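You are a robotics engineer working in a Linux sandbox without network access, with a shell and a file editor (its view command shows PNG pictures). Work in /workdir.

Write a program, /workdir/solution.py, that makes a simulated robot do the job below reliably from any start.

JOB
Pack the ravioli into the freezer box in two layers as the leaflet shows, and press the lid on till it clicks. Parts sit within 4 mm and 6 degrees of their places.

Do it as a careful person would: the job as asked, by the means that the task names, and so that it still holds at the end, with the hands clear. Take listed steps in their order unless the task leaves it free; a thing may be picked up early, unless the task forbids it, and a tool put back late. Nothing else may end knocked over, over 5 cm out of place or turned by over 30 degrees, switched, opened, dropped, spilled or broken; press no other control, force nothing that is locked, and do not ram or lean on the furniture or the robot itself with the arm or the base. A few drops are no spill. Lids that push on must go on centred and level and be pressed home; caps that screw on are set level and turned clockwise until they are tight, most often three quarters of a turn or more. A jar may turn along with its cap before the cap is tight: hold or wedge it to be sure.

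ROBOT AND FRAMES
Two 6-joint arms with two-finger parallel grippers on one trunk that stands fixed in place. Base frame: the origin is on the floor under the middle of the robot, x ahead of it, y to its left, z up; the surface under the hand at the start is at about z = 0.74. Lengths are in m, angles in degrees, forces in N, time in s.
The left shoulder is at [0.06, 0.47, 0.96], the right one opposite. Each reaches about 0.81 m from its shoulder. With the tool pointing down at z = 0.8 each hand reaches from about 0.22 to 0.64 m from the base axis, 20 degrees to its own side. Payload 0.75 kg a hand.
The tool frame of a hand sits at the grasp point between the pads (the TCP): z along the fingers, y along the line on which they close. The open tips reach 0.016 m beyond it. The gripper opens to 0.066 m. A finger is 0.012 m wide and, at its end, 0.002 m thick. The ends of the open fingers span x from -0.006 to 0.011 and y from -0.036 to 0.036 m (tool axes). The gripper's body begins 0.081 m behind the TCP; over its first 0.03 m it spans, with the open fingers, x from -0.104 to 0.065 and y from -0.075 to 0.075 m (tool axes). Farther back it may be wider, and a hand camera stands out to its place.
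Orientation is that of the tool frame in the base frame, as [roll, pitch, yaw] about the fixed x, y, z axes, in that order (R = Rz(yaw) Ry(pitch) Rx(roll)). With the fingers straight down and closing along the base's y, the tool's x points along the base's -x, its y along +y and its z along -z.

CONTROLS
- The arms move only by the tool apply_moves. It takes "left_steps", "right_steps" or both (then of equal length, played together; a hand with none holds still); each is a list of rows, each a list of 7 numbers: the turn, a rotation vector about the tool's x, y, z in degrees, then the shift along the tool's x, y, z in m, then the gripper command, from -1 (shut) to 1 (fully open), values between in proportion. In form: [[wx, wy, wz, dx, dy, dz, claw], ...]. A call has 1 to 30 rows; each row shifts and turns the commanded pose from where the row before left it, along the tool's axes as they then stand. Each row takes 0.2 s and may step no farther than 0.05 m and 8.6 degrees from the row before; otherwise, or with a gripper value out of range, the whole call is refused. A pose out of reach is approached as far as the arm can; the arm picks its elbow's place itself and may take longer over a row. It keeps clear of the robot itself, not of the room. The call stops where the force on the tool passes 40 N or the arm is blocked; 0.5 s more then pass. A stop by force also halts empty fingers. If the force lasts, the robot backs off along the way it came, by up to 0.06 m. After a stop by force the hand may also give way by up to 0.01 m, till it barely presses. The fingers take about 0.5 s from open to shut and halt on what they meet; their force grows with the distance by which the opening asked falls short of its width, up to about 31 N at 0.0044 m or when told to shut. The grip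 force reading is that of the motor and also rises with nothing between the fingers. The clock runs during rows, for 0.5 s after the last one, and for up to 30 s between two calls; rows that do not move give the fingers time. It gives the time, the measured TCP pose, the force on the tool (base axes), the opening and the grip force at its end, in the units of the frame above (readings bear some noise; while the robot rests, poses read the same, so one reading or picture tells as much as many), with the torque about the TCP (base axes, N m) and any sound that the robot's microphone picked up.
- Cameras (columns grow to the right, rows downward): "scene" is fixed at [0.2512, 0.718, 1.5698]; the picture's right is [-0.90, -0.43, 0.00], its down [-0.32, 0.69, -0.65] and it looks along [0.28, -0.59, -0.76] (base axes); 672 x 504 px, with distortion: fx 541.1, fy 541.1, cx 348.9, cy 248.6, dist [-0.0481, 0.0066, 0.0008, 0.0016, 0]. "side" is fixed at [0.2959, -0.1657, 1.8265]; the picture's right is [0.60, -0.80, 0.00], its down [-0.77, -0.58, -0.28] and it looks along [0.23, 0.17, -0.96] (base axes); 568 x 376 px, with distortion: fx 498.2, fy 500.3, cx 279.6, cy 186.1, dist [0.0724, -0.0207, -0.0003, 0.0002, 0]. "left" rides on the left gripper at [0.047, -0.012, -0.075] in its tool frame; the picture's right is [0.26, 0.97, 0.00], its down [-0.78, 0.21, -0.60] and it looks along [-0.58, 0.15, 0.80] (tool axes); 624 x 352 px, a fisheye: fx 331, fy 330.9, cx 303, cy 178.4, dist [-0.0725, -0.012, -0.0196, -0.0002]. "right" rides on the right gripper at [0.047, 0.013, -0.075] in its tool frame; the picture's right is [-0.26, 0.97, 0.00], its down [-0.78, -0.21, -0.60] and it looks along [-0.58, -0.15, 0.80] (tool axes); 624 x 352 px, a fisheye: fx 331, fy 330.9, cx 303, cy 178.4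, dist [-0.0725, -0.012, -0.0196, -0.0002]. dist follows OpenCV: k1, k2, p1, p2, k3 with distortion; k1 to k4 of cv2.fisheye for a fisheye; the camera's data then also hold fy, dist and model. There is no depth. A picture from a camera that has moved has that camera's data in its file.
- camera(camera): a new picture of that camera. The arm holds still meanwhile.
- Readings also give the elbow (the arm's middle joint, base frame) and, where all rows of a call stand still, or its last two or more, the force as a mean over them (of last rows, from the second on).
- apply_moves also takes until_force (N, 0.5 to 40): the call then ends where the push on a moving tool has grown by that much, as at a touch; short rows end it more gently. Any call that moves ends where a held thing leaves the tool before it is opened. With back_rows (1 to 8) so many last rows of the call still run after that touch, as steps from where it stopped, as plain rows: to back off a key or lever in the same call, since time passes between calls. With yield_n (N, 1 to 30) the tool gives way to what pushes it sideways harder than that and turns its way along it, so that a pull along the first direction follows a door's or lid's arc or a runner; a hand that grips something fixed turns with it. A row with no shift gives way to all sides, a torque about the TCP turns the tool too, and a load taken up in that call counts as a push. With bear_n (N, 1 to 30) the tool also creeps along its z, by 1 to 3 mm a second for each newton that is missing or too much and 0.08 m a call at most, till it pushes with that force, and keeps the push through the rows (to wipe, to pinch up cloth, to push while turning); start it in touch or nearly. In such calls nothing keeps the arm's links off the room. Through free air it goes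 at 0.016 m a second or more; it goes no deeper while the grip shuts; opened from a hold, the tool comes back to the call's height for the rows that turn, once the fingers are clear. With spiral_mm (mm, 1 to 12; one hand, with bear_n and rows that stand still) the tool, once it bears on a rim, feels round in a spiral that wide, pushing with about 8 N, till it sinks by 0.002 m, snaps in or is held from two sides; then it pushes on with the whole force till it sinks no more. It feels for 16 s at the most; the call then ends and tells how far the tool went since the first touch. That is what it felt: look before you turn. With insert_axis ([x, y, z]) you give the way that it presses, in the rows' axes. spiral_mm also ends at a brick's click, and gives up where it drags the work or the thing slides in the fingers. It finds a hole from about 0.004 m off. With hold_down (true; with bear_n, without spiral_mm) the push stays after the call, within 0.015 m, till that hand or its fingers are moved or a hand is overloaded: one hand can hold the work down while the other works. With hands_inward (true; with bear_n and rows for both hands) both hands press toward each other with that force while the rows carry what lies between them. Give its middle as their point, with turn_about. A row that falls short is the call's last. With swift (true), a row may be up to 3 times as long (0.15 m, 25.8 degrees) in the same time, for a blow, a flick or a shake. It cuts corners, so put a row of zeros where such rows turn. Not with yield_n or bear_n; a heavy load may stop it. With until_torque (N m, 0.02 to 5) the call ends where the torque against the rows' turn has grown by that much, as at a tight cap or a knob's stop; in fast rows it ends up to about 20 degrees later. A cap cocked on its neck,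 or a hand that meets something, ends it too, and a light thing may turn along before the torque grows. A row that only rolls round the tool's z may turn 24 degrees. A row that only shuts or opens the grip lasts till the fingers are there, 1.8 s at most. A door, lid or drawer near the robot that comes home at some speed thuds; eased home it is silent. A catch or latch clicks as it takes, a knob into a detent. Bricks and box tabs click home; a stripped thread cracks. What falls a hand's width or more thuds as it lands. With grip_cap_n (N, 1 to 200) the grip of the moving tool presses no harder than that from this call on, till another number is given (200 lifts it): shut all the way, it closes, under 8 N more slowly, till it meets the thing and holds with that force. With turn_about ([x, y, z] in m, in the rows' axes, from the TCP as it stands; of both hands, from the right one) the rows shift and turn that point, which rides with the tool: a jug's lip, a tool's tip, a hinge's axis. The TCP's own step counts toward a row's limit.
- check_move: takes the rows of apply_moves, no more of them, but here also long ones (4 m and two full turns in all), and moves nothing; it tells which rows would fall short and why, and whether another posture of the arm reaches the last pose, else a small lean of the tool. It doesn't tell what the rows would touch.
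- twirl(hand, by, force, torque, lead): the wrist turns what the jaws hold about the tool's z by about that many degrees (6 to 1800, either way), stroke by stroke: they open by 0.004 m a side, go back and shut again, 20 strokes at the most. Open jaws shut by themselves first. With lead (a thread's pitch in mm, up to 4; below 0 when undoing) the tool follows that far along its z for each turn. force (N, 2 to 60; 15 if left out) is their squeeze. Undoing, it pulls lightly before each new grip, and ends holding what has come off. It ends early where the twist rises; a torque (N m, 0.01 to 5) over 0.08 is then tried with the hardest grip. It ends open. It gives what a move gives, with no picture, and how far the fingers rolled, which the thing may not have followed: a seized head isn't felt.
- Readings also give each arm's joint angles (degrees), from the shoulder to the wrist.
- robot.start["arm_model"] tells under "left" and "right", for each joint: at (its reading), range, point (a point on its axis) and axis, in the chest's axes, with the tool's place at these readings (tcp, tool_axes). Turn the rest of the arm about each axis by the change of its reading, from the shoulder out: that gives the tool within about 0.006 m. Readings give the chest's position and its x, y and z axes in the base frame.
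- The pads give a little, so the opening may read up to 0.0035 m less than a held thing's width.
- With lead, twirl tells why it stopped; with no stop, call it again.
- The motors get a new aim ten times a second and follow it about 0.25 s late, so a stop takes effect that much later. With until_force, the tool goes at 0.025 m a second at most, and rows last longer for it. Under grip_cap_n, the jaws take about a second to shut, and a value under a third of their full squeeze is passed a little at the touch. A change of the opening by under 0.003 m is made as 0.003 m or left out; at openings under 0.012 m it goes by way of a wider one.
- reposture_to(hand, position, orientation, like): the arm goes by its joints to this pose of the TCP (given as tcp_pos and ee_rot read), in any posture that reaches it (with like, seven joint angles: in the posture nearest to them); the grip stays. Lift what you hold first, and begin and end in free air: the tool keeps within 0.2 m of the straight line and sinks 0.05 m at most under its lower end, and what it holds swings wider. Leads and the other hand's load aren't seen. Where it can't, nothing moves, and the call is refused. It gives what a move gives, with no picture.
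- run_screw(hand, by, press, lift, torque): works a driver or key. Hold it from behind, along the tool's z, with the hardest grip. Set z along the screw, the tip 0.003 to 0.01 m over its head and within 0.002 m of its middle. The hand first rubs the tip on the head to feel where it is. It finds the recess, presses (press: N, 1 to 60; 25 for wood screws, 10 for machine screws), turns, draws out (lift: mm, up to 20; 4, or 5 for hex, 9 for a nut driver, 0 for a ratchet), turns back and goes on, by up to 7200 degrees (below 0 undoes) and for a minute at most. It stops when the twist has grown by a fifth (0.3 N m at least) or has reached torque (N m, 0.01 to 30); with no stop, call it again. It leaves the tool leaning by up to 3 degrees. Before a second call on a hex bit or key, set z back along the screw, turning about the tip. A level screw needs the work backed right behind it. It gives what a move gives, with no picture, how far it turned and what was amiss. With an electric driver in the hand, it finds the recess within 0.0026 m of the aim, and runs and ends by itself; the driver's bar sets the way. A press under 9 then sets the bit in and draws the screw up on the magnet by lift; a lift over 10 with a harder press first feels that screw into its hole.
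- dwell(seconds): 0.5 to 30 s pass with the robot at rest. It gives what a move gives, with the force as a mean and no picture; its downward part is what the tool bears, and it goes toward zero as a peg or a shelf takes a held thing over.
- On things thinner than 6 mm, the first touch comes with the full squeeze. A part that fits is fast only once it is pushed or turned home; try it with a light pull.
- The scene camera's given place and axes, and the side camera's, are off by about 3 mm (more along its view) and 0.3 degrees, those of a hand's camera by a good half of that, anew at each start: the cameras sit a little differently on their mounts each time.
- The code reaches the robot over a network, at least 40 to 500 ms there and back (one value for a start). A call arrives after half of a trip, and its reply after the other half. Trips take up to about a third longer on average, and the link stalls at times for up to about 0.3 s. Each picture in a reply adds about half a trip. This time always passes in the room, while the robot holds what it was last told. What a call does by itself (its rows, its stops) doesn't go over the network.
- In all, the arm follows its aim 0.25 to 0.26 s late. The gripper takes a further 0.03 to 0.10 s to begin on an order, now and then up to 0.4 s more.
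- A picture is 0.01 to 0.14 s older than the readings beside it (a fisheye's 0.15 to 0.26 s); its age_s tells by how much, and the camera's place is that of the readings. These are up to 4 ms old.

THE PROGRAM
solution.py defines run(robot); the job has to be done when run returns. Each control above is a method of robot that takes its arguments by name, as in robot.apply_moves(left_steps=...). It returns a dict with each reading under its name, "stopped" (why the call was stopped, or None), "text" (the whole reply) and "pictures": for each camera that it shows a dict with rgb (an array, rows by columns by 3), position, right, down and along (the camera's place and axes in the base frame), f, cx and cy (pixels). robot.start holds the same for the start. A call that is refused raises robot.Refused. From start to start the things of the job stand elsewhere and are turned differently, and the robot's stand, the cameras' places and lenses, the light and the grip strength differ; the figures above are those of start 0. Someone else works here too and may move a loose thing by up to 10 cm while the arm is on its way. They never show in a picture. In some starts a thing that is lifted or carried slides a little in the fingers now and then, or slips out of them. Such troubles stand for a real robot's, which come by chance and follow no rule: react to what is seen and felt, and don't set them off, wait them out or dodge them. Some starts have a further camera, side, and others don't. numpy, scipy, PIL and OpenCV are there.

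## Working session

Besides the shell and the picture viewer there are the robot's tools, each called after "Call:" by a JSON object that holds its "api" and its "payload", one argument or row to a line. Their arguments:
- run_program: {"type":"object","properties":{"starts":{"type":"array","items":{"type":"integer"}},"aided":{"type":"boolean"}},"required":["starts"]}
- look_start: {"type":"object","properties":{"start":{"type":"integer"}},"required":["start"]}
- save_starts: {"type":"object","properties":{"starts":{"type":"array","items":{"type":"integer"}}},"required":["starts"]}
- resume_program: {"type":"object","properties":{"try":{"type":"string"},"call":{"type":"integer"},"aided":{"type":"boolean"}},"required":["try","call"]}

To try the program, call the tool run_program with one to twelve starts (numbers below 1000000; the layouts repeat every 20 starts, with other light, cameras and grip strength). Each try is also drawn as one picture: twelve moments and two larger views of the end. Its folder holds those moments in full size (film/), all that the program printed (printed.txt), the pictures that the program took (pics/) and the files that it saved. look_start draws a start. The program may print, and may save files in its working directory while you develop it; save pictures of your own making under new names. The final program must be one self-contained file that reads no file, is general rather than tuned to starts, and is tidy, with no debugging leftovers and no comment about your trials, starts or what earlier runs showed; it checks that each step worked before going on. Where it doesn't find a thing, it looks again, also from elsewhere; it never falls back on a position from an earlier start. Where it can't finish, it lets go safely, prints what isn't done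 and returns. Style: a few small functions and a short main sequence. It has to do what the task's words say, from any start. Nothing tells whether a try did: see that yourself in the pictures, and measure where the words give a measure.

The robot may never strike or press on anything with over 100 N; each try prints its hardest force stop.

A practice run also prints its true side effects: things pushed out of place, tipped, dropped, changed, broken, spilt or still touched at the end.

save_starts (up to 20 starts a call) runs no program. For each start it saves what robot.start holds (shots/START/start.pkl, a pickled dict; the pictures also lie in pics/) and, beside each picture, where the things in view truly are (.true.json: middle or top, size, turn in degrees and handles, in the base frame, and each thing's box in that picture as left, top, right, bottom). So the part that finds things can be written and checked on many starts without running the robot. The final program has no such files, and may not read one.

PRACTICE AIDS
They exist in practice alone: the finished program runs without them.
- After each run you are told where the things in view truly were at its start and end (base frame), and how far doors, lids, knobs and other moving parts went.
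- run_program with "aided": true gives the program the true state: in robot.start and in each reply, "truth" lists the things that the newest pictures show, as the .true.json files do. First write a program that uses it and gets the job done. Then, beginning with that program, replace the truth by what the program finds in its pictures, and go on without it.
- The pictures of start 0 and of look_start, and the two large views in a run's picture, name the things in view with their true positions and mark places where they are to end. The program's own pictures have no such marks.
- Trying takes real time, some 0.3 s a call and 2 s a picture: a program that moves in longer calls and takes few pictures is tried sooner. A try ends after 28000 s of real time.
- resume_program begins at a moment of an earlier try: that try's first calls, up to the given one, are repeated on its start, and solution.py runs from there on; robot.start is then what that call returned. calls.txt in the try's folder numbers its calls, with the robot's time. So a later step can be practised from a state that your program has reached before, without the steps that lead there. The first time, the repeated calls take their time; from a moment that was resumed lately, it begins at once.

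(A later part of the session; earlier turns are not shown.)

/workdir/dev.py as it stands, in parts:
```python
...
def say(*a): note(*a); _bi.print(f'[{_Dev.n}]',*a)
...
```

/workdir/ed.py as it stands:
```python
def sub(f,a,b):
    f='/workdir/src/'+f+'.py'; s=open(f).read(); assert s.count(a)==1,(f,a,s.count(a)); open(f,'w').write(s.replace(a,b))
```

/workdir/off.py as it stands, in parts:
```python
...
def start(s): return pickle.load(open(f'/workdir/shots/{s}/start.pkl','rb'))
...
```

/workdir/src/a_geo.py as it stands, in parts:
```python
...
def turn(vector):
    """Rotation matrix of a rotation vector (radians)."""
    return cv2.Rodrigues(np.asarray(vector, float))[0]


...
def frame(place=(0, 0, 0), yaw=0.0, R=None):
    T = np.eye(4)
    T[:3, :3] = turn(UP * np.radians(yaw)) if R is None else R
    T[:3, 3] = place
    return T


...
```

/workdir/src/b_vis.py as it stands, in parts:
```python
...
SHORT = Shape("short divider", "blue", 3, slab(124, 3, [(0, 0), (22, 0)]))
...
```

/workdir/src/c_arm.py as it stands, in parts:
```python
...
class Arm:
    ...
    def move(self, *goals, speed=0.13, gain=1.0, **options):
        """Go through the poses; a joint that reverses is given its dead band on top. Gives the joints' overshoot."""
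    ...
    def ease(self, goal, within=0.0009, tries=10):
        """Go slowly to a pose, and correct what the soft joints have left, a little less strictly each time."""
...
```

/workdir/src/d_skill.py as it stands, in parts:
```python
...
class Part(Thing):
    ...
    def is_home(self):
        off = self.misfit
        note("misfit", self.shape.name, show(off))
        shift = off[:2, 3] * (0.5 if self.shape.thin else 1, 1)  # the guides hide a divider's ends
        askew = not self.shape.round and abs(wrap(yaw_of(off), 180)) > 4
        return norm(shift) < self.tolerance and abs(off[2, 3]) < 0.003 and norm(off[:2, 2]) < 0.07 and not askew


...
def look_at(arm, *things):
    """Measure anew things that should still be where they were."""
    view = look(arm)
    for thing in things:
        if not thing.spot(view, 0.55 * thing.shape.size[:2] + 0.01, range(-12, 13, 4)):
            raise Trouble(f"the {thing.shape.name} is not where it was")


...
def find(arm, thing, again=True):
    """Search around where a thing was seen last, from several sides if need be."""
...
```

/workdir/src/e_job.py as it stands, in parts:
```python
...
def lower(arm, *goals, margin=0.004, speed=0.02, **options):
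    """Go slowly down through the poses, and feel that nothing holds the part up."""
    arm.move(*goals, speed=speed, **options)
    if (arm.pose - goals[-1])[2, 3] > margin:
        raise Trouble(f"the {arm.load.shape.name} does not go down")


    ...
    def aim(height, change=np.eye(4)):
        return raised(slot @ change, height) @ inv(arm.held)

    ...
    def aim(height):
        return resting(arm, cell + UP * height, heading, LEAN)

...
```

View /tmp/a.png

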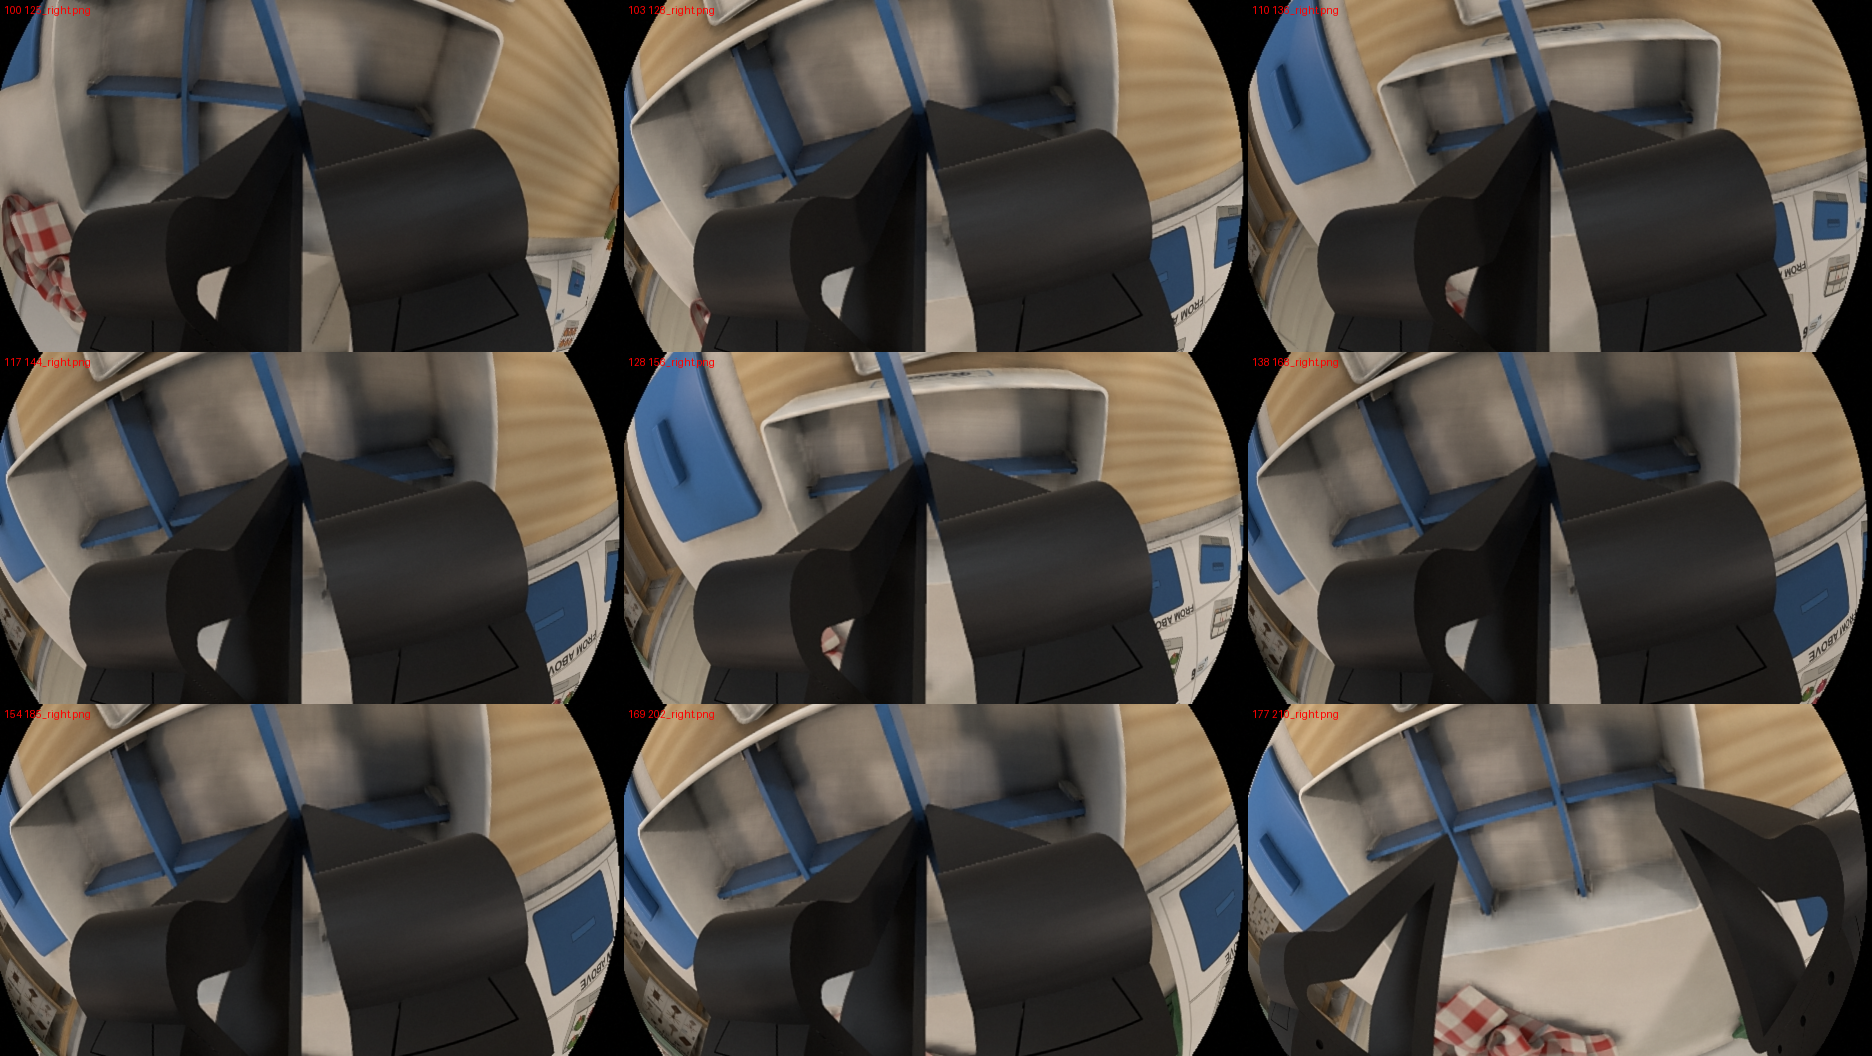

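```bash
cd /workdir && cat > solution.py <<'E'
def run(robot):
    print(robot.start['right_tcp_pos'], robot.start['right_ee_rot'], robot.start['right_force'])
    for t in robot.camera(camera='right')['truth']:
        if 'divider' in t['name'] or t['name']=='freezer box': print(t['name'],t['centre'],t['yaw'],t['tilt'],t['foot_top_z'])
E
sed -n 78,92p runs/031_start223/calls.txt
```

```text
78 138.5 s apply_moves
79 139.3 s apply_moves
80 141.5 s apply_moves
81 142.7 s apply_moves
82 144.7 s apply_moves
83 145.9 s apply_moves
84 146.2 s camera
85 149.3 s apply_moves
86 149.7 s camera
87 153.5 s apply_moves
88 153.9 s camera
89 158.9 s apply_moves
90 159.3 s camera
91 160.5 s apply_moves
92 160.9 s camera
```

Call:
{"api": "resume_program", "payload": {
  "try": "031_start223",
  "call": 100,
  "aided": true
}}

```text
start 223: the program ran to its end; ended at 175 s after 1 calls; force stops 0; side effects: fb cross0 is still touched; picture: runs/034_start223/film.png
truly, at the start (base frame, m): freezer box middle [0.526, -0.173, 0.779], turned 63.0 degrees; long divider middle [0.35, -0.15, 0.763], turned -90.0 degrees; short divider middle [0.395, -0.072, 0.763], turned -90.0 degrees; short divider middle [0.395, -0.228, 0.763], turned -90.0 degrees; box shelf middle [0.397, -0.41, 0.765], turned -88.0 degrees; orange raviolo middle [0.364, 0.3, 0.757], turned 172.0 degrees; orange raviolo middle [0.303, -0.03, 0.757], turned 105.0 degrees; orange raviolo middle [0.527, 0.274, 0.761], turned -10.0 degrees; orange raviolo middle [0.559, 0.018, 0.761], turned 84.0 degrees; orange raviolo middle [0.445, 0.304, 0.756], turned -118.0 degrees; orange raviolo middle [0.66, 0.214, 0.749], turned -173.0 degrees; green raviolo middle [0.319, 0.188, 0.761],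 turned 17.0 degrees; pink raviolo middle [0.446, 0.019, 0.761], turned -26.0 degrees; green raviolo middle [0.616, 0.086, 0.761], turned -109.0 degrees; green raviolo middle [0.348, 0.057, 0.761], turned -13.0 degrees; pink raviolo middle [0.447, 0.184, 0.761], turned -178.0 degrees
truly, at the end (base frame, m): freezer box middle [0.542, -0.446, 0.779], turned 90.0 degrees; long divider middle [0.542, -0.446, 0.767], turned -90.0 degrees; short divider middle [0.538, -0.416, 0.819], turned -156.0 degrees; short divider middle [0.542, -0.477, 0.767], turned 0.0 degrees; box shelf middle [0.397, -0.41, 0.765], turned -88.0 degrees; orange raviolo middle [0.364, 0.3, 0.757], turned 171.0 degrees; orange raviolo middle [0.303, -0.03, 0.757], turned 105.0 degrees; orange raviolo middle [0.527, 0.274, 0.761], turned -10.0 degrees; orange raviolo middle [0.559, 0.018, 0.761], turned 84.0 degrees; orange raviolo middle [0.445, 0.305, 0.756], turned -118.0 degrees; orange raviolo middle [0.66, 0.214, 0.749], turned -173.0 degrees; green raviolo middle [0.319, 0.188, 0.761], turned 17.0 degrees; pink raviolo middle [0.446, 0.019, 0.761], turned -26.0 degrees; green raviolo middle [0.616, 0.086, 0.761], turned -109.0 degrees; green raviolo middle [0.348, 0.057, 0.761], turned -13.0 degrees; pink raviolo middle [0.447, 0.184, 0.761], turned -178.0 degrees
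[0.5238, -0.4229, 0.839] [178.6, -2.1, -157.7] [-3.8, 0.7, 0.8]
freezer box [0.542, -0.446, 0.779] 90.0 0 [0.752, 0.806]
long divider [0.542, -0.446, 0.767] -90.0 0 [0.756, 0.778]
short divider [0.538, -0.416, 0.819] -156.0 8 [0.799, 0.839]
short divider [0.542, -0.477, 0.767] 0.0 0 [0.756, 0.778]
```

```bash
cd /workdir && cp old/final_031.py solution.py && cat mk.sh final.sh ed.py && cat e2.py && cat inj.py | head -60 && wc e.py && cat e.py | head -120
```

```text
#!/bin/sh
cd /workdir; cat src/a_geo.py src/b_vis.py src/c_arm.py src/d_skill.py src/e_job.py src/f_main.py "$@" dev.py > solution.py; python3 -m py_compile solution.py
#!/bin/sh
# builds the final solution.py from src/, without the development hooks
cd /workdir
{ cat head.txt; cat src/a_geo.py src/b_vis.py src/c_arm.py src/d_skill.py src/e_job.py src/f_main.py; } \
 | grep -v -E '^\s*(note\(|mark\(name\)|inbox\(\))' | sed 's/if wanted(name) and not attempt/if not attempt/' \
 | python3 -c "import sys; sys.stdout.write(sys.stdin.read().rstrip()+'\n')" > solution.py
python3 -m py_compile solution.py && grep -n -E 'note\(|wanted|mark\(|inbox|_Dev|show\(' solution.py; wc solution.py
def sub(f,a,b):
    f='/workdir/src/'+f+'.py'; s=open(f).read(); assert s.count(a)==1,(f,a,s.count(a)); open(f,'w').write(s.replace(a,b))
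def wanted(name): return 'room' in name or 'box' in name or 'divider' in name


# ======================= dev: injected drops
_J=dict(rng=None,left=None,thing=None,done=set(),n={})
_send0=Arm.send
def _sendj(s,rows,**o):
    if _J['rng'] is None: _J['rng']=np.random.default_rng(int(abs(s.robot.start['left_tcp_pos'][0])*1e4)+SEED)
    if s.load is None: 
        if _J['thing'] is not None and _J['thing'][0] is s: _J['thing']=None
        return _send0(s,rows,**o)
    if _J['thing'] is None or _J['thing'][1] is not s.load:
        _J['thing']=(s,s.load); name=s.load.shape.name.split()[-1]+s.side[0]; p,lo,hi=DROPS.get(name,(0,0,0))
        if name=='lidr' and s.load.pose[2,3]>0.747: p*=0.3; hi=0.4
        _J['left']=_J['rng'].uniform(lo,hi) if _J['rng'].random()<p and id(s.load) not in _J['done'] else 1e9
    run_=np.cumsum([norm(r[3:6]) for r in rows])
    if run_[-1]>_J['left'] and not o:
        n=int(np.searchsorted(run_,_J['left']))+1; _J['left']=1e9; _J['done'].add(id(s.load))
        _send0(s,rows[:n]); say('   INJECT',s.load.shape.name,s.side,'at',(s.pose[:3,3]*1000).round(), 'in box frame',(apply(inv(getattr(s.load,'box',s.load).pose),s.pose[:3,3])*1000).round())
        s.take(s.robot.apply_moves(**{s.side+'_steps':[[0.,0.,0.,0.,0.,0.,min(1.,2*(s.width+0.012)/OPEN-1)]]*5}))
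        return _send0(s,np.zeros((6,6)))
    _J['left']-=run_[-1]
    return _send0(s,rows,**o)
Arm.send=_sendj
def _count(name):
    _J['n'][name]=_J['n'].get(name,0)+1; return _J['n'][name]
 1  4 30 e.py
def wanted(name): return True
```

```bash
cd /workdir && cat dev.py && grep -n "def fit_divider" -A32 src/e_job.py && grep -n "def pick" -A22 src/d_skill.py
```

```text
# ======================= dev wrapper
import pickle as _pk, time as _time, traceback as _tb, builtins as _bi
np.set_printoptions(suppress=True,linewidth=200)
class _Dev:
    n=0; truth=None; log=[]; k=0; pic_call=0; clock=0; out=[]; arm=None
def show(T): return "None" if T is None else f"{(T[:3,3]*1000).round(1)} t{np.degrees(np.cross(UP,T[:3,2]))[:2].round(1)} y{yaw_of(T):.1f}"
def showh(T): return f"{(T[:3,3]*1000).round(1)} hd {heading_of(T):.1f} lean {np.degrees(np.arcsin(-T[2,0])):.1f} roll {np.degrees(np.arcsin(T[2,1])):.1f}"
def note(*a): _Dev.out.append(' '.join(str(x) for x in a))
def say(*a): note(*a); _bi.print(f'[{_Dev.n}]',*a)
print=say
def mark(s): note(f'== {s} call {_Dev.n} clock {_Dev.clock}')
_fit=fit
def fit(view,shape,guess,prior):
    F=_fit(view,shape,guess,prior); T,sc=F[:2]
    _Dev.log.append(dict(call=_Dev.pic_call,cam={k:v for k,v in view.picture.items() if k!='rgb'},pose=view.pose.copy(),shape=shape.name,guess=guess,prior=prior,T=T,sc=sc,truth=_Dev.truth,hidden=getattr(view,'hidden',[])[:],hv=getattr(view,'hv',None)))
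    if view.pose[2,3]<0.3: note(f"   hand#{_Dev.pic_call} {shape.name} sc {sc:.2f} d{((T-guess)[:3,3]*1000).round(1)} r{np.degrees(rotvec(T[:3,:3]@guess[:3,:3].T)).round(1)}")
    return F
_hide=View.hide
def _hd(s,shape,pose): s.hidden=getattr(s,'hidden',[])+[(shape.name,pose)]; return _hide(s,shape,pose)
View.hide=_hd
_hv=hand_view
def hand_view(p,m,w):
    v=_hv(p,m,w); v.hv=(m,w); return v
_spot=Thing.spot
def _sp(s,view,*a,**k):
    n=len(_Dev.log); ok=_spot(s,view,*a,**k); E=_Dev.log[n:]; tr=''; T=s.pose
    C=[t for t in _Dev.truth or [] if s.shape.name in t['name']]
    if C:
        t=min(C,key=lambda t:norm(np.array(t['centre'][:2])-T[:2,3])); tr=f"TRUE {(np.array(t['centre'])*1000).round().astype(int)} y{t['yaw']:.0f} t{t['tilt']}"
    b=min(E,key=lambda e:norm(e['T'][:2,3]-T[:2,3])); 
    for e in E: e['chosen']=e is b
    note(f"   spot#{_Dev.pic_call} {s.shape.name} {'' if ok else 'NOT SEEN'} {show(T)} {[round(float(e['sc']),2) for e in E]} inn{((b['T']-E[0]['guess'])[:3,3]*1000).round(1)} v{s.vagueness*1000:.1f} {tr}"+(f" E{np.degrees(s.arm.errors[:6]).round(1)}" if s.shape.broad else ''))
    return ok
Thing.spot=_sp
class _Proxy:
    def __init__(s,r): s._r=r; s.start=r.start; s.Refused=r.Refused; _Dev.truth=r.start.get('truth')
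    def __getattr__(s,name):
        f=getattr(s._r,name)
        def call(*a,**k):
            r=f(*a,**k); _Dev.n+=1; _Dev.clock=r.get('clock',_Dev.clock)
            if name=='camera': _Dev.pic_call=_Dev.n; _Dev.truth=r.get('truth'); cv2.imwrite(f'p{_Dev.n:04d}.png',list(r['pictures'].values())[0]['rgb'][:,:,::-1])
            if r.get('stopped'): (note if 'as much as was asked' in r['stopped'] else say)(f"   !! call {_Dev.n} stopped: {r['stopped'][:130]}")
            for key in r:
                if 'sound' in key or 'heard' in key: say(f"   !! call {_Dev.n} {key}: {r[key]}")
            if any(w in r.get('text','').lower() for w in('sound','microphone','heard','click','thud')): note(f"   !! call {_Dev.n} text:",[l for l in r['text'].split('\n') if any(w in l.lower() for w in('sound','microphone','heard','click','thud'))])
            return r
        return call
_grip=Arm.grip
def _gr(s,w,**k):
    r=_grip(s,w,**k); note(f"   grip#{_Dev.n} {s.side} {w:.4f} {k} -> w {s.width} F {s.reply[s.side+'_gripper_force']} at {showh(s.pose)}"); return r
Arm.grip=_gr
_move=Arm.move
def _mv(s,*g,**k):
    r=_move(s,*g,**k); note(f"      mv#{_Dev.n} {s.side[0]} to {showh(g[-1])} off {((s.pose-g[-1])[:3,3]*1000).round(1)} r{np.degrees(rotvec(s.pose[:3,:3]@g[-1][:3,:3].T)).round(1)} F{s.reply[s.side+'_force']} st {s.strain(g[-1]):.2f}"); return r
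Arm.move=_mv
def tell(*names):
    for t in _Dev.truth or []:
        if any(n in t['name'] for n in names): note('   TRUE',t['name'],t['centre'],t['yaw'],'tilt',t['tilt'])
_run=run
def run(robot):
    try:
        P=_Proxy(robot); _run(P)
        if _Dev.truth: P.camera(camera='right'); note('== FINAL'); inbox()
    except Trouble as t: say('GAVE UP',t)
    except Exception: say(_tb.format_exc()[-500:])
    finally: _pk.dump(_Dev.log,open('log.pkl','wb')); say('END clock',_Dev.clock); open('dev.txt','w').write('\n'.join(_Dev.out)+'\n')
def inbox():
    T=_Dev.truth or []; B=[t for t in T if t['name']=='freezer box']
    if not B: return
    b=frame(np.array(B[0]['centre'])-UP*0.027,B[0]['yaw'])
    for t in T:
        p=apply(inv(b),t['centre'])
        if (abs(p[:2])<(0.1,0.07)).all() and t is not B[0]: note('   INBOX',t['name'],(p*1000).round(1),'tilt',t['tilt'])
    _Dev.log.append(dict(call=_Dev.pic_call,shape='final',truth=T,sc=0))
75:def fit_divider(arm, divider):
76-    """Lower a divider slantwise into the box, turn it in line with its guides, and slide it down them."""
77-    box, grasps = divider.box, rib_grasps(0.012)
78-    if divider.shape is SHORT:  # the fingers must fit between the long divider and the wall
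79-        grasps = [grasp for lean in range(0, 31, 5) for grasp in rib_grasps(0.012, [lean / 5000 - 0.02], [lean])]
80-    if not arm.load:
81-        find(arm, divider)
82-        if divider.is_home():
83-            return
84-        if not reaches(arm, divider, grasps):
85-            draw_closer(arm, divider)
86-    slot = take(arm, divider, grasps)
87-    slants = [frame(yaw=side * (18 if divider.shape is LONG else 24)) for side in (1, -1)]
88-
89-    def aim(height, change=np.eye(4)):
90-        return raised(slot @ change, height) @ inv(arm.held)
91-
92-    slant = easiest(arm, [(0, [box.pose @ aim(0.06, slant)], slant) for slant in slants])
93-    approach(arm, box, frame(-0.06 * np.cross(aim(0)[:3, 1], UP)) @ aim(0.07))
94-    approach(arm, box, aim(0.06, slant))
95-    arm.ease(box.pose @ aim(0.055, slant), 0.002)
96-    arm.move(box.pose @ aim(0.034, slant), box.pose @ aim(0.032), speed=0.04)
97-    look_at(arm, box)
98-    arm.ease(box.pose @ aim(0.026))
99-    lower(arm, box.pose @ aim(0), margin=0.009, until_force=12)  # it may have slid down in the fingers, unseen
100-    release(arm, divider, 0.012, 0.07)
101-
102-
103-def dome_grasps(raviolo, leans, cost=lambda hand: 0):
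104-    """Costs and poses of the hand on a raviolo's dome, with the tips' lower corners clear of its flange."""
105-    hands = [hand_at(raviolo.pose[:3, 3] + UP * max(0.0075, 0.0038 + lean / 8000), heading, lean)
106-             for heading, lean in product(range(0, 360, 10), leans)]
107-    return [(cost(hand), inv(raviolo.base) @ hand) for hand in hands]
220:def pick(arm, thing, grasps, goals=None):
221-    """Close in on a thing, looking twice on the way, and grip it: a raviolo gently, and inside its flange."""
222-    grasp = choose_grasp(arm, thing, grasps, goals)
223-    approach(arm, thing, raised(grasp, 0.055))
224-    if thing.shape.round:
225-        arm.grip(0.04)
226-    approach(arm, thing, raised(grasp, 0.018))
227-    thing.failed_grasps.append(grasp)
228-    arm.ease(thing.base @ grasp, 0.0015, 3)
229-    arm.grip(0, grip_cap_n=3 if thing.shape.round else 31)
230-    if not 0.5 * thing.shape.hold < arm.width < thing.shape.hold + 0.002:
231-        raise Trouble(f"the {thing.shape.name} was not gripped")
232-    thing.failed_grasps, thing.dropped = [], False
233-    off = inv(arm.pose) @ thing.pose @ grasp  # the pads square the thing up, all but this much in their plane
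234-    arm.load, arm.held = thing, frame(off[:3, 3] * (1, 0, 1), R=turn(rotvec(off[:3, :3]) * (0, 1, 0))) @ inv(grasp)
235-    if thing.shape.round:
236-        arm.held[1, 3] = 0
237-
238-
239-def lift(arm):
240-    arm.move(raised(arm.pose, 0.03), speed=0.04)
241-    look(arm)
242-
```

```bash
cd /workdir && python3 - <<'E'
from ed import sub
sub('e_job','''    if not arm.load:
        find(arm, divider)
        if divider.is_home():''','''    sag = 0.011 if arm.load else 0  # after a miss, allow for its having slid down in the fingers, unseen
    if not arm.load:
        find(arm, divider)
        if divider.is_home():''')
sub('e_job','''    arm.move(box.pose @ aim(0.034, slant), box.pose @ aim(0.032), speed=0.04)
    look_at(arm, box)
    arm.ease(box.pose @ aim(0.026))
    lower(arm, box.pose @ aim(0), margin=0.009, until_force=12)  # it may have slid down in the fingers, unseen
''','''    arm.move(box.pose @ aim(0.034 + sag, slant), box.pose @ aim(0.032 + sag), speed=0.04)
    look_at(arm, box)
    arm.ease(box.pose @ aim(0.026 + sag))
    lower(arm, box.pose @ aim(0), margin=0.009, until_force=12)
''')
E
cat > e6.py <<'E'
def wanted(name): return 'room' in name or 'box' in name or 'divider' in name
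# dev: the belief about a held divider is put off by the inverse of a slide in the fingers
_lift0=lift; _did=set()
def lift(arm):
    _lift0(arm)
    d=arm.load
    if d.shape.thin and id(d) not in _did:
        _did.add(id(d)); c=arm.held[0,3]
        sign=np.sign(c) if d.shape is SHORT else (1 if int(abs(arm.robot.start['left_tcp_pos'][0])*1e4)%2 else -1)
        S=frame((0,0,0.004-0.005))@frame(R=turn([0,-sign*np.radians(8),0]))@frame((0,0,0.005))
        arm.held=inv(S)@arm.held; say('   SLIDE',d.shape.name,sign,round(c*1000))
E
./mk.sh e6.py
```

```text
(no output)
```

Call:
{"api": "run_program", "payload": {
  "starts": [3,7,12,18],
  "aided": true
}}

```text
start 3: the program ran to its end; ended at 356 s after 196 calls; force stops 0; side effects: none; picture: runs/035_start3/film.png
truly, at the start (base frame, m): freezer box middle [0.526, -0.173, 0.779], turned 63.0 degrees; long divider middle [0.35, -0.15, 0.763], turned -90.0 degrees; short divider middle [0.395, -0.072, 0.763], turned -90.0 degrees; short divider middle [0.395, -0.228, 0.763], turned -90.0 degrees; box shelf middle [0.397, -0.41, 0.765], turned -88.0 degrees; orange raviolo middle [0.364, 0.3, 0.757], turned 172.0 degrees; orange raviolo middle [0.303, -0.03, 0.757], turned 105.0 degrees; orange raviolo middle [0.527, 0.274, 0.761], turned -10.0 degrees; orange raviolo middle [0.559, 0.018, 0.761], turned 84.0 degrees; orange raviolo middle [0.445, 0.304, 0.756], turned -118.0 degrees; orange raviolo middle [0.66, 0.214, 0.749], turned -173.0 degrees; green raviolo middle [0.319, 0.188, 0.761], turned 17.0 degrees; pink raviolo middle [0.446, 0.019, 0.761], turned -26.0 degrees; green raviolo middle [0.616, 0.086, 0.761], turned -109.0 degrees; green raviolo middle [0.348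, 0.057, 0.761], turned -13.0 degrees; pink raviolo middle [0.447, 0.184, 0.761], turned -178.0 degrees
truly, at the end (base frame, m): freezer box middle [0.525, -0.465, 0.779], turned 84.0 degrees; long divider middle [0.525, -0.465, 0.767], turned -96.0 degrees; short divider middle [0.527, -0.434, 0.767], turned 173.0 degrees; short divider middle [0.522, -0.496, 0.767], turned -6.0 degrees; box shelf middle [0.393, -0.41, 0.765], turned -90.0 degrees; orange raviolo middle [0.364, 0.301, 0.757], turned 171.0 degrees; orange raviolo middle [0.303, -0.03, 0.757], turned 105.0 degrees; orange raviolo middle [0.527, 0.274, 0.761], turned -10.0 degrees; orange raviolo middle [0.559, 0.018, 0.761], turned 84.0 degrees; orange raviolo middle [0.445, 0.305, 0.756], turned -118.0 degrees; orange raviolo middle [0.66, 0.214, 0.749], turned -173.0 degrees; green raviolo middle [0.319, 0.188, 0.761], turned 17.0 degrees; pink raviolo middle [0.446, 0.018, 0.761], turned -26.0 degrees; green raviolo middle [0.616, 0.086, 0.761], turned -109.0 degrees; green raviolo middle [0.348, 0.057, 0.761], turned -13.0 degrees; pink raviolo middle [0.447, 0.184, 0.761], turned -178.0 degrees
[42]    SLIDE long divider -1 0
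[49] the box is not where it was
[65] the long divider does not go down
[81] the long divider does not go down
[113]    SLIDE short divider -1.0 -19
[127] the short divider does not go down
[159]    SLIDE short divider -1.0 -21
[174] the short divider does not go down
[195] The box is packed and its lid has clicked.
[196] END clock 355.1

start 7: the program ran to its end; ended at 291 s after 149 calls; force stops 0; side effects: none; picture: runs/035_start7/film.png
truly, at the start (base frame, m): freezer box middle [0.47, -0.093, 0.779], turned -90.0 degrees; long divider middle [0.295, -0.095, 0.763], turned -90.0 degrees; short divider middle [0.34, -0.016, 0.763], turned -90.0 degrees; short divider middle [0.341, -0.172, 0.763], turned -90.0 degrees; box shelf middle [0.344, -0.354, 0.765], turned -88.0 degrees; orange raviolo middle [0.412, 0.226, 0.761], turned 102.0 degrees; orange raviolo middle [0.39, 0.151, 0.761], turned -50.0 degrees; orange raviolo middle [0.621, 0.297, 0.749], turned -77.0 degrees; orange raviolo middle [0.56, 0.068, 0.761], turned 75.0 degrees; orange raviolo middle [0.317, 0.311, 0.761], turned 6.0 degrees; orange raviolo middle [0.642, 0.188, 0.749], turned -74.0 degrees; green raviolo middle [0.466, 0.151, 0.761], turned -9.0 degrees; pink raviolo middle [0.39, 0.074, 0.761], turned -26.0 degrees; green raviolo middle [0.543, 0.155, 0.761], turned -50.0 degrees; green raviolo middle [0.467, 0.078, 0.761], turned -17.0 degrees; pink raviolo middle [0.34, 0.23, 0.761], turned -117.0 degrees
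truly, at the end (base frame, m): freezer box middle [0.505, -0.402, 0.779], turned -96.0 degrees; long divider middle [0.505, -0.402, 0.767], turned -96.0 degrees; short divider middle [0.509, -0.371, 0.767], turned 174.0 degrees; short divider middle [0.501, -0.433, 0.767], turned 174.0 degrees; box shelf middle [0.344, -0.354, 0.765], turned -88.0 degrees; orange raviolo middle [0.412, 0.226, 0.761], turned 102.0 degrees; orange raviolo middle [0.39, 0.151, 0.761], turned -50.0 degrees; orange raviolo middle [0.621, 0.297, 0.749], turned -77.0 degrees; orange raviolo middle [0.56, 0.068, 0.761], turned 75.0 degrees; orange raviolo middle [0.317, 0.311, 0.761], turned 6.0 degrees; orange raviolo middle [0.642, 0.188, 0.749], turned -74.0 degrees; green raviolo middle [0.466, 0.151, 0.761], turned -9.0 degrees; pink raviolo middle [0.39, 0.074, 0.761], turned -26.0 degrees; green raviolo middle [0.544, 0.155, 0.761], turned -50.0 degrees; green raviolo middle [0.467, 0.078, 0.761], turned -17.0 degrees; pink raviolo middle [0.34, 0.23, 0.761], turned -117.0 degrees
[42]    SLIDE long divider 1 3
[72]    SLIDE short divider -1.0 -20
[83] the short divider does not go down
[115]    SLIDE short divider -1.0 -19
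[125] the short divider does not go down
[148] The box is packed and its lid has clicked.
[149] END clock 289.2

start 12: the program ran to its end; ended at 355 s after 176 calls; force stops 0; side effects: none; picture: runs/035_start12/film.png
truly, at the start (base frame, m): freezer box middle [0.525, -0.1, 0.779], turned -90.0 degrees; long divider middle [0.35, -0.1, 0.763], turned -90.0 degrees; short divider middle [0.395, -0.022, 0.763], turned -90.0 degrees; short divider middle [0.395, -0.178, 0.763], turned -90.0 degrees; box shelf middle [0.397, -0.36, 0.765], turned -88.0 degrees; orange raviolo middle [0.431, 0.189, 0.761], turned 132.0 degrees; orange raviolo middle [0.361, 0.315, 0.761], turned 97.0 degrees; orange raviolo middle [0.543, 0.363, 0.749], turned -78.0 degrees; orange raviolo middle [0.6, 0.07, 0.761], turned -29.0 degrees; orange raviolo middle [0.524, 0.224, 0.761], turned -66.0 degrees; orange raviolo middle [0.69, 0.31, 0.749], turned -137.0 degrees; green raviolo middle [0.449, 0.296, 0.761], turned 36.0 degrees; pink raviolo middle [0.404, 0.097, 0.761], turned -158.0 degrees; green raviolo middle [0.616, 0.157, 0.761], turned 95.0 degrees; green raviolo middle [0.514, 0.057, 0.761], turned 37.0 degrees; pink raviolo middle [0.355, 0.189, 0.761], turned 19.0 degrees
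truly, at the end (base frame, m): freezer box middle [0.57, -0.402, 0.779], turned -96.0 degrees; long divider middle [0.57, -0.402, 0.767], turned -96.0 degrees; short divider middle [0.573, -0.371, 0.767], turned 174.0 degrees; short divider middle [0.566, -0.433, 0.767], turned 174.0 degrees; box shelf middle [0.397, -0.36, 0.765], turned -88.0 degrees; orange raviolo middle [0.431, 0.189, 0.761], turned 132.0 degrees; orange raviolo middle [0.361, 0.315, 0.761], turned 97.0 degrees; orange raviolo middle [0.543, 0.363, 0.749], turned -78.0 degrees; orange raviolo middle [0.6, 0.07, 0.761], turned -29.0 degrees; orange raviolo middle [0.524, 0.224, 0.761], turned -66.0 degrees; orange raviolo middle [0.69, 0.31, 0.749], turned -137.0 degrees; green raviolo middle [0.449, 0.296, 0.761], turned 36.0 degrees; pink raviolo middle [0.404, 0.097, 0.761], turned -158.0 degrees; green raviolo middle [0.616, 0.157, 0.761], turned 95.0 degrees; green raviolo middle [0.514, 0.057, 0.761], turned 37.0 degrees; pink raviolo middle [0.355, 0.189, 0.761], turned 19.0 degrees
[40]    SLIDE long divider 1 1
[65]    SLIDE short divider -1.0 -21
[92]    SLIDE short divider -1.0 -19
[114] the short divider is off its place
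[128] something holds the right hand up
[143] something holds the right hand up
[175] The box is packed and its lid has clicked.
[176] END clock 352.6

start 18: the program ran to its end; ended at 226 s after 121 calls; force stops 0; side effects: none; picture: runs/035_start18/film.png
truly, at the start (base frame, m): freezer box middle [0.503, 0.071, 0.779], turned -98.0 degrees; long divider middle [0.35, 0.05, 0.763], turned -90.0 degrees; short divider middle [0.395, 0.128, 0.763], turned -90.0 degrees; short divider middle [0.395, -0.028, 0.763], turned -90.0 degrees; box shelf middle [0.397, -0.21, 0.765], turned -88.0 degrees; orange raviolo middle [0.35, 0.443, 0.761], turned 90.0 degrees; orange raviolo middle [0.484, 0.499, 0.757], turned 106.0 degrees; orange raviolo middle [0.594, 0.542, 0.749], turned 7.0 degrees; orange raviolo middle [0.566, 0.228, 0.761], turned -178.0 degrees; orange raviolo middle [0.301, 0.314, 0.756], turned 78.0 degrees; orange raviolo middle [0.673, 0.506, 0.749], turned -163.0 degrees; green raviolo middle [0.521, 0.314, 0.761], turned 112.0 degrees; pink raviolo middle [0.494, 0.22, 0.761], turned -166.0 degrees; green raviolo middle [0.62, 0.309, 0.761], turned 126.0 degrees; green raviolo middle [0.346, 0.201, 0.761], turned -1.0 degrees; pink raviolo middle [0.418, 0.478, 0.761], turned -5.0 degrees
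truly, at the end (base frame, m): freezer box middle [0.562, -0.264, 0.779], turned -93.0 degrees; long divider middle [0.562, -0.264, 0.767], turned -93.0 degrees; short divider middle [0.564, -0.232, 0.767], turned 177.0 degrees; short divider middle [0.561, -0.294, 0.767], turned 177.0 degrees; box shelf middle [0.397, -0.21, 0.765], turned -88.0 degrees; orange raviolo middle [0.35, 0.443, 0.761], turned 90.0 degrees; orange raviolo middle [0.484, 0.499, 0.757], turned 106.0 degrees; orange raviolo middle [0.594, 0.542, 0.749], turned 7.0 degrees; orange raviolo middle [0.566, 0.228, 0.761], turned -178.0 degrees; orange raviolo middle [0.301, 0.314, 0.756], turned 79.0 degrees; orange raviolo middle [0.673, 0.506, 0.749], turned -163.0 degrees; green raviolo middle [0.521, 0.314, 0.761], turned 112.0 degrees; pink raviolo middle [0.494, 0.22, 0.761], turned -166.0 degrees; green raviolo middle [0.62, 0.309, 0.761], turned 126.0 degrees; green raviolo middle [0.346, 0.201, 0.761], turned 0.0 degrees; pink raviolo middle [0.418, 0.478, 0.761], turned -4.0 degrees
[41]    SLIDE long divider -1 1
[72]    SLIDE short divider -1.0 -19
[104]    SLIDE short divider -1.0 -12
[120] The box is packed and its lid has clicked.
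[121] END clock 224.8
```

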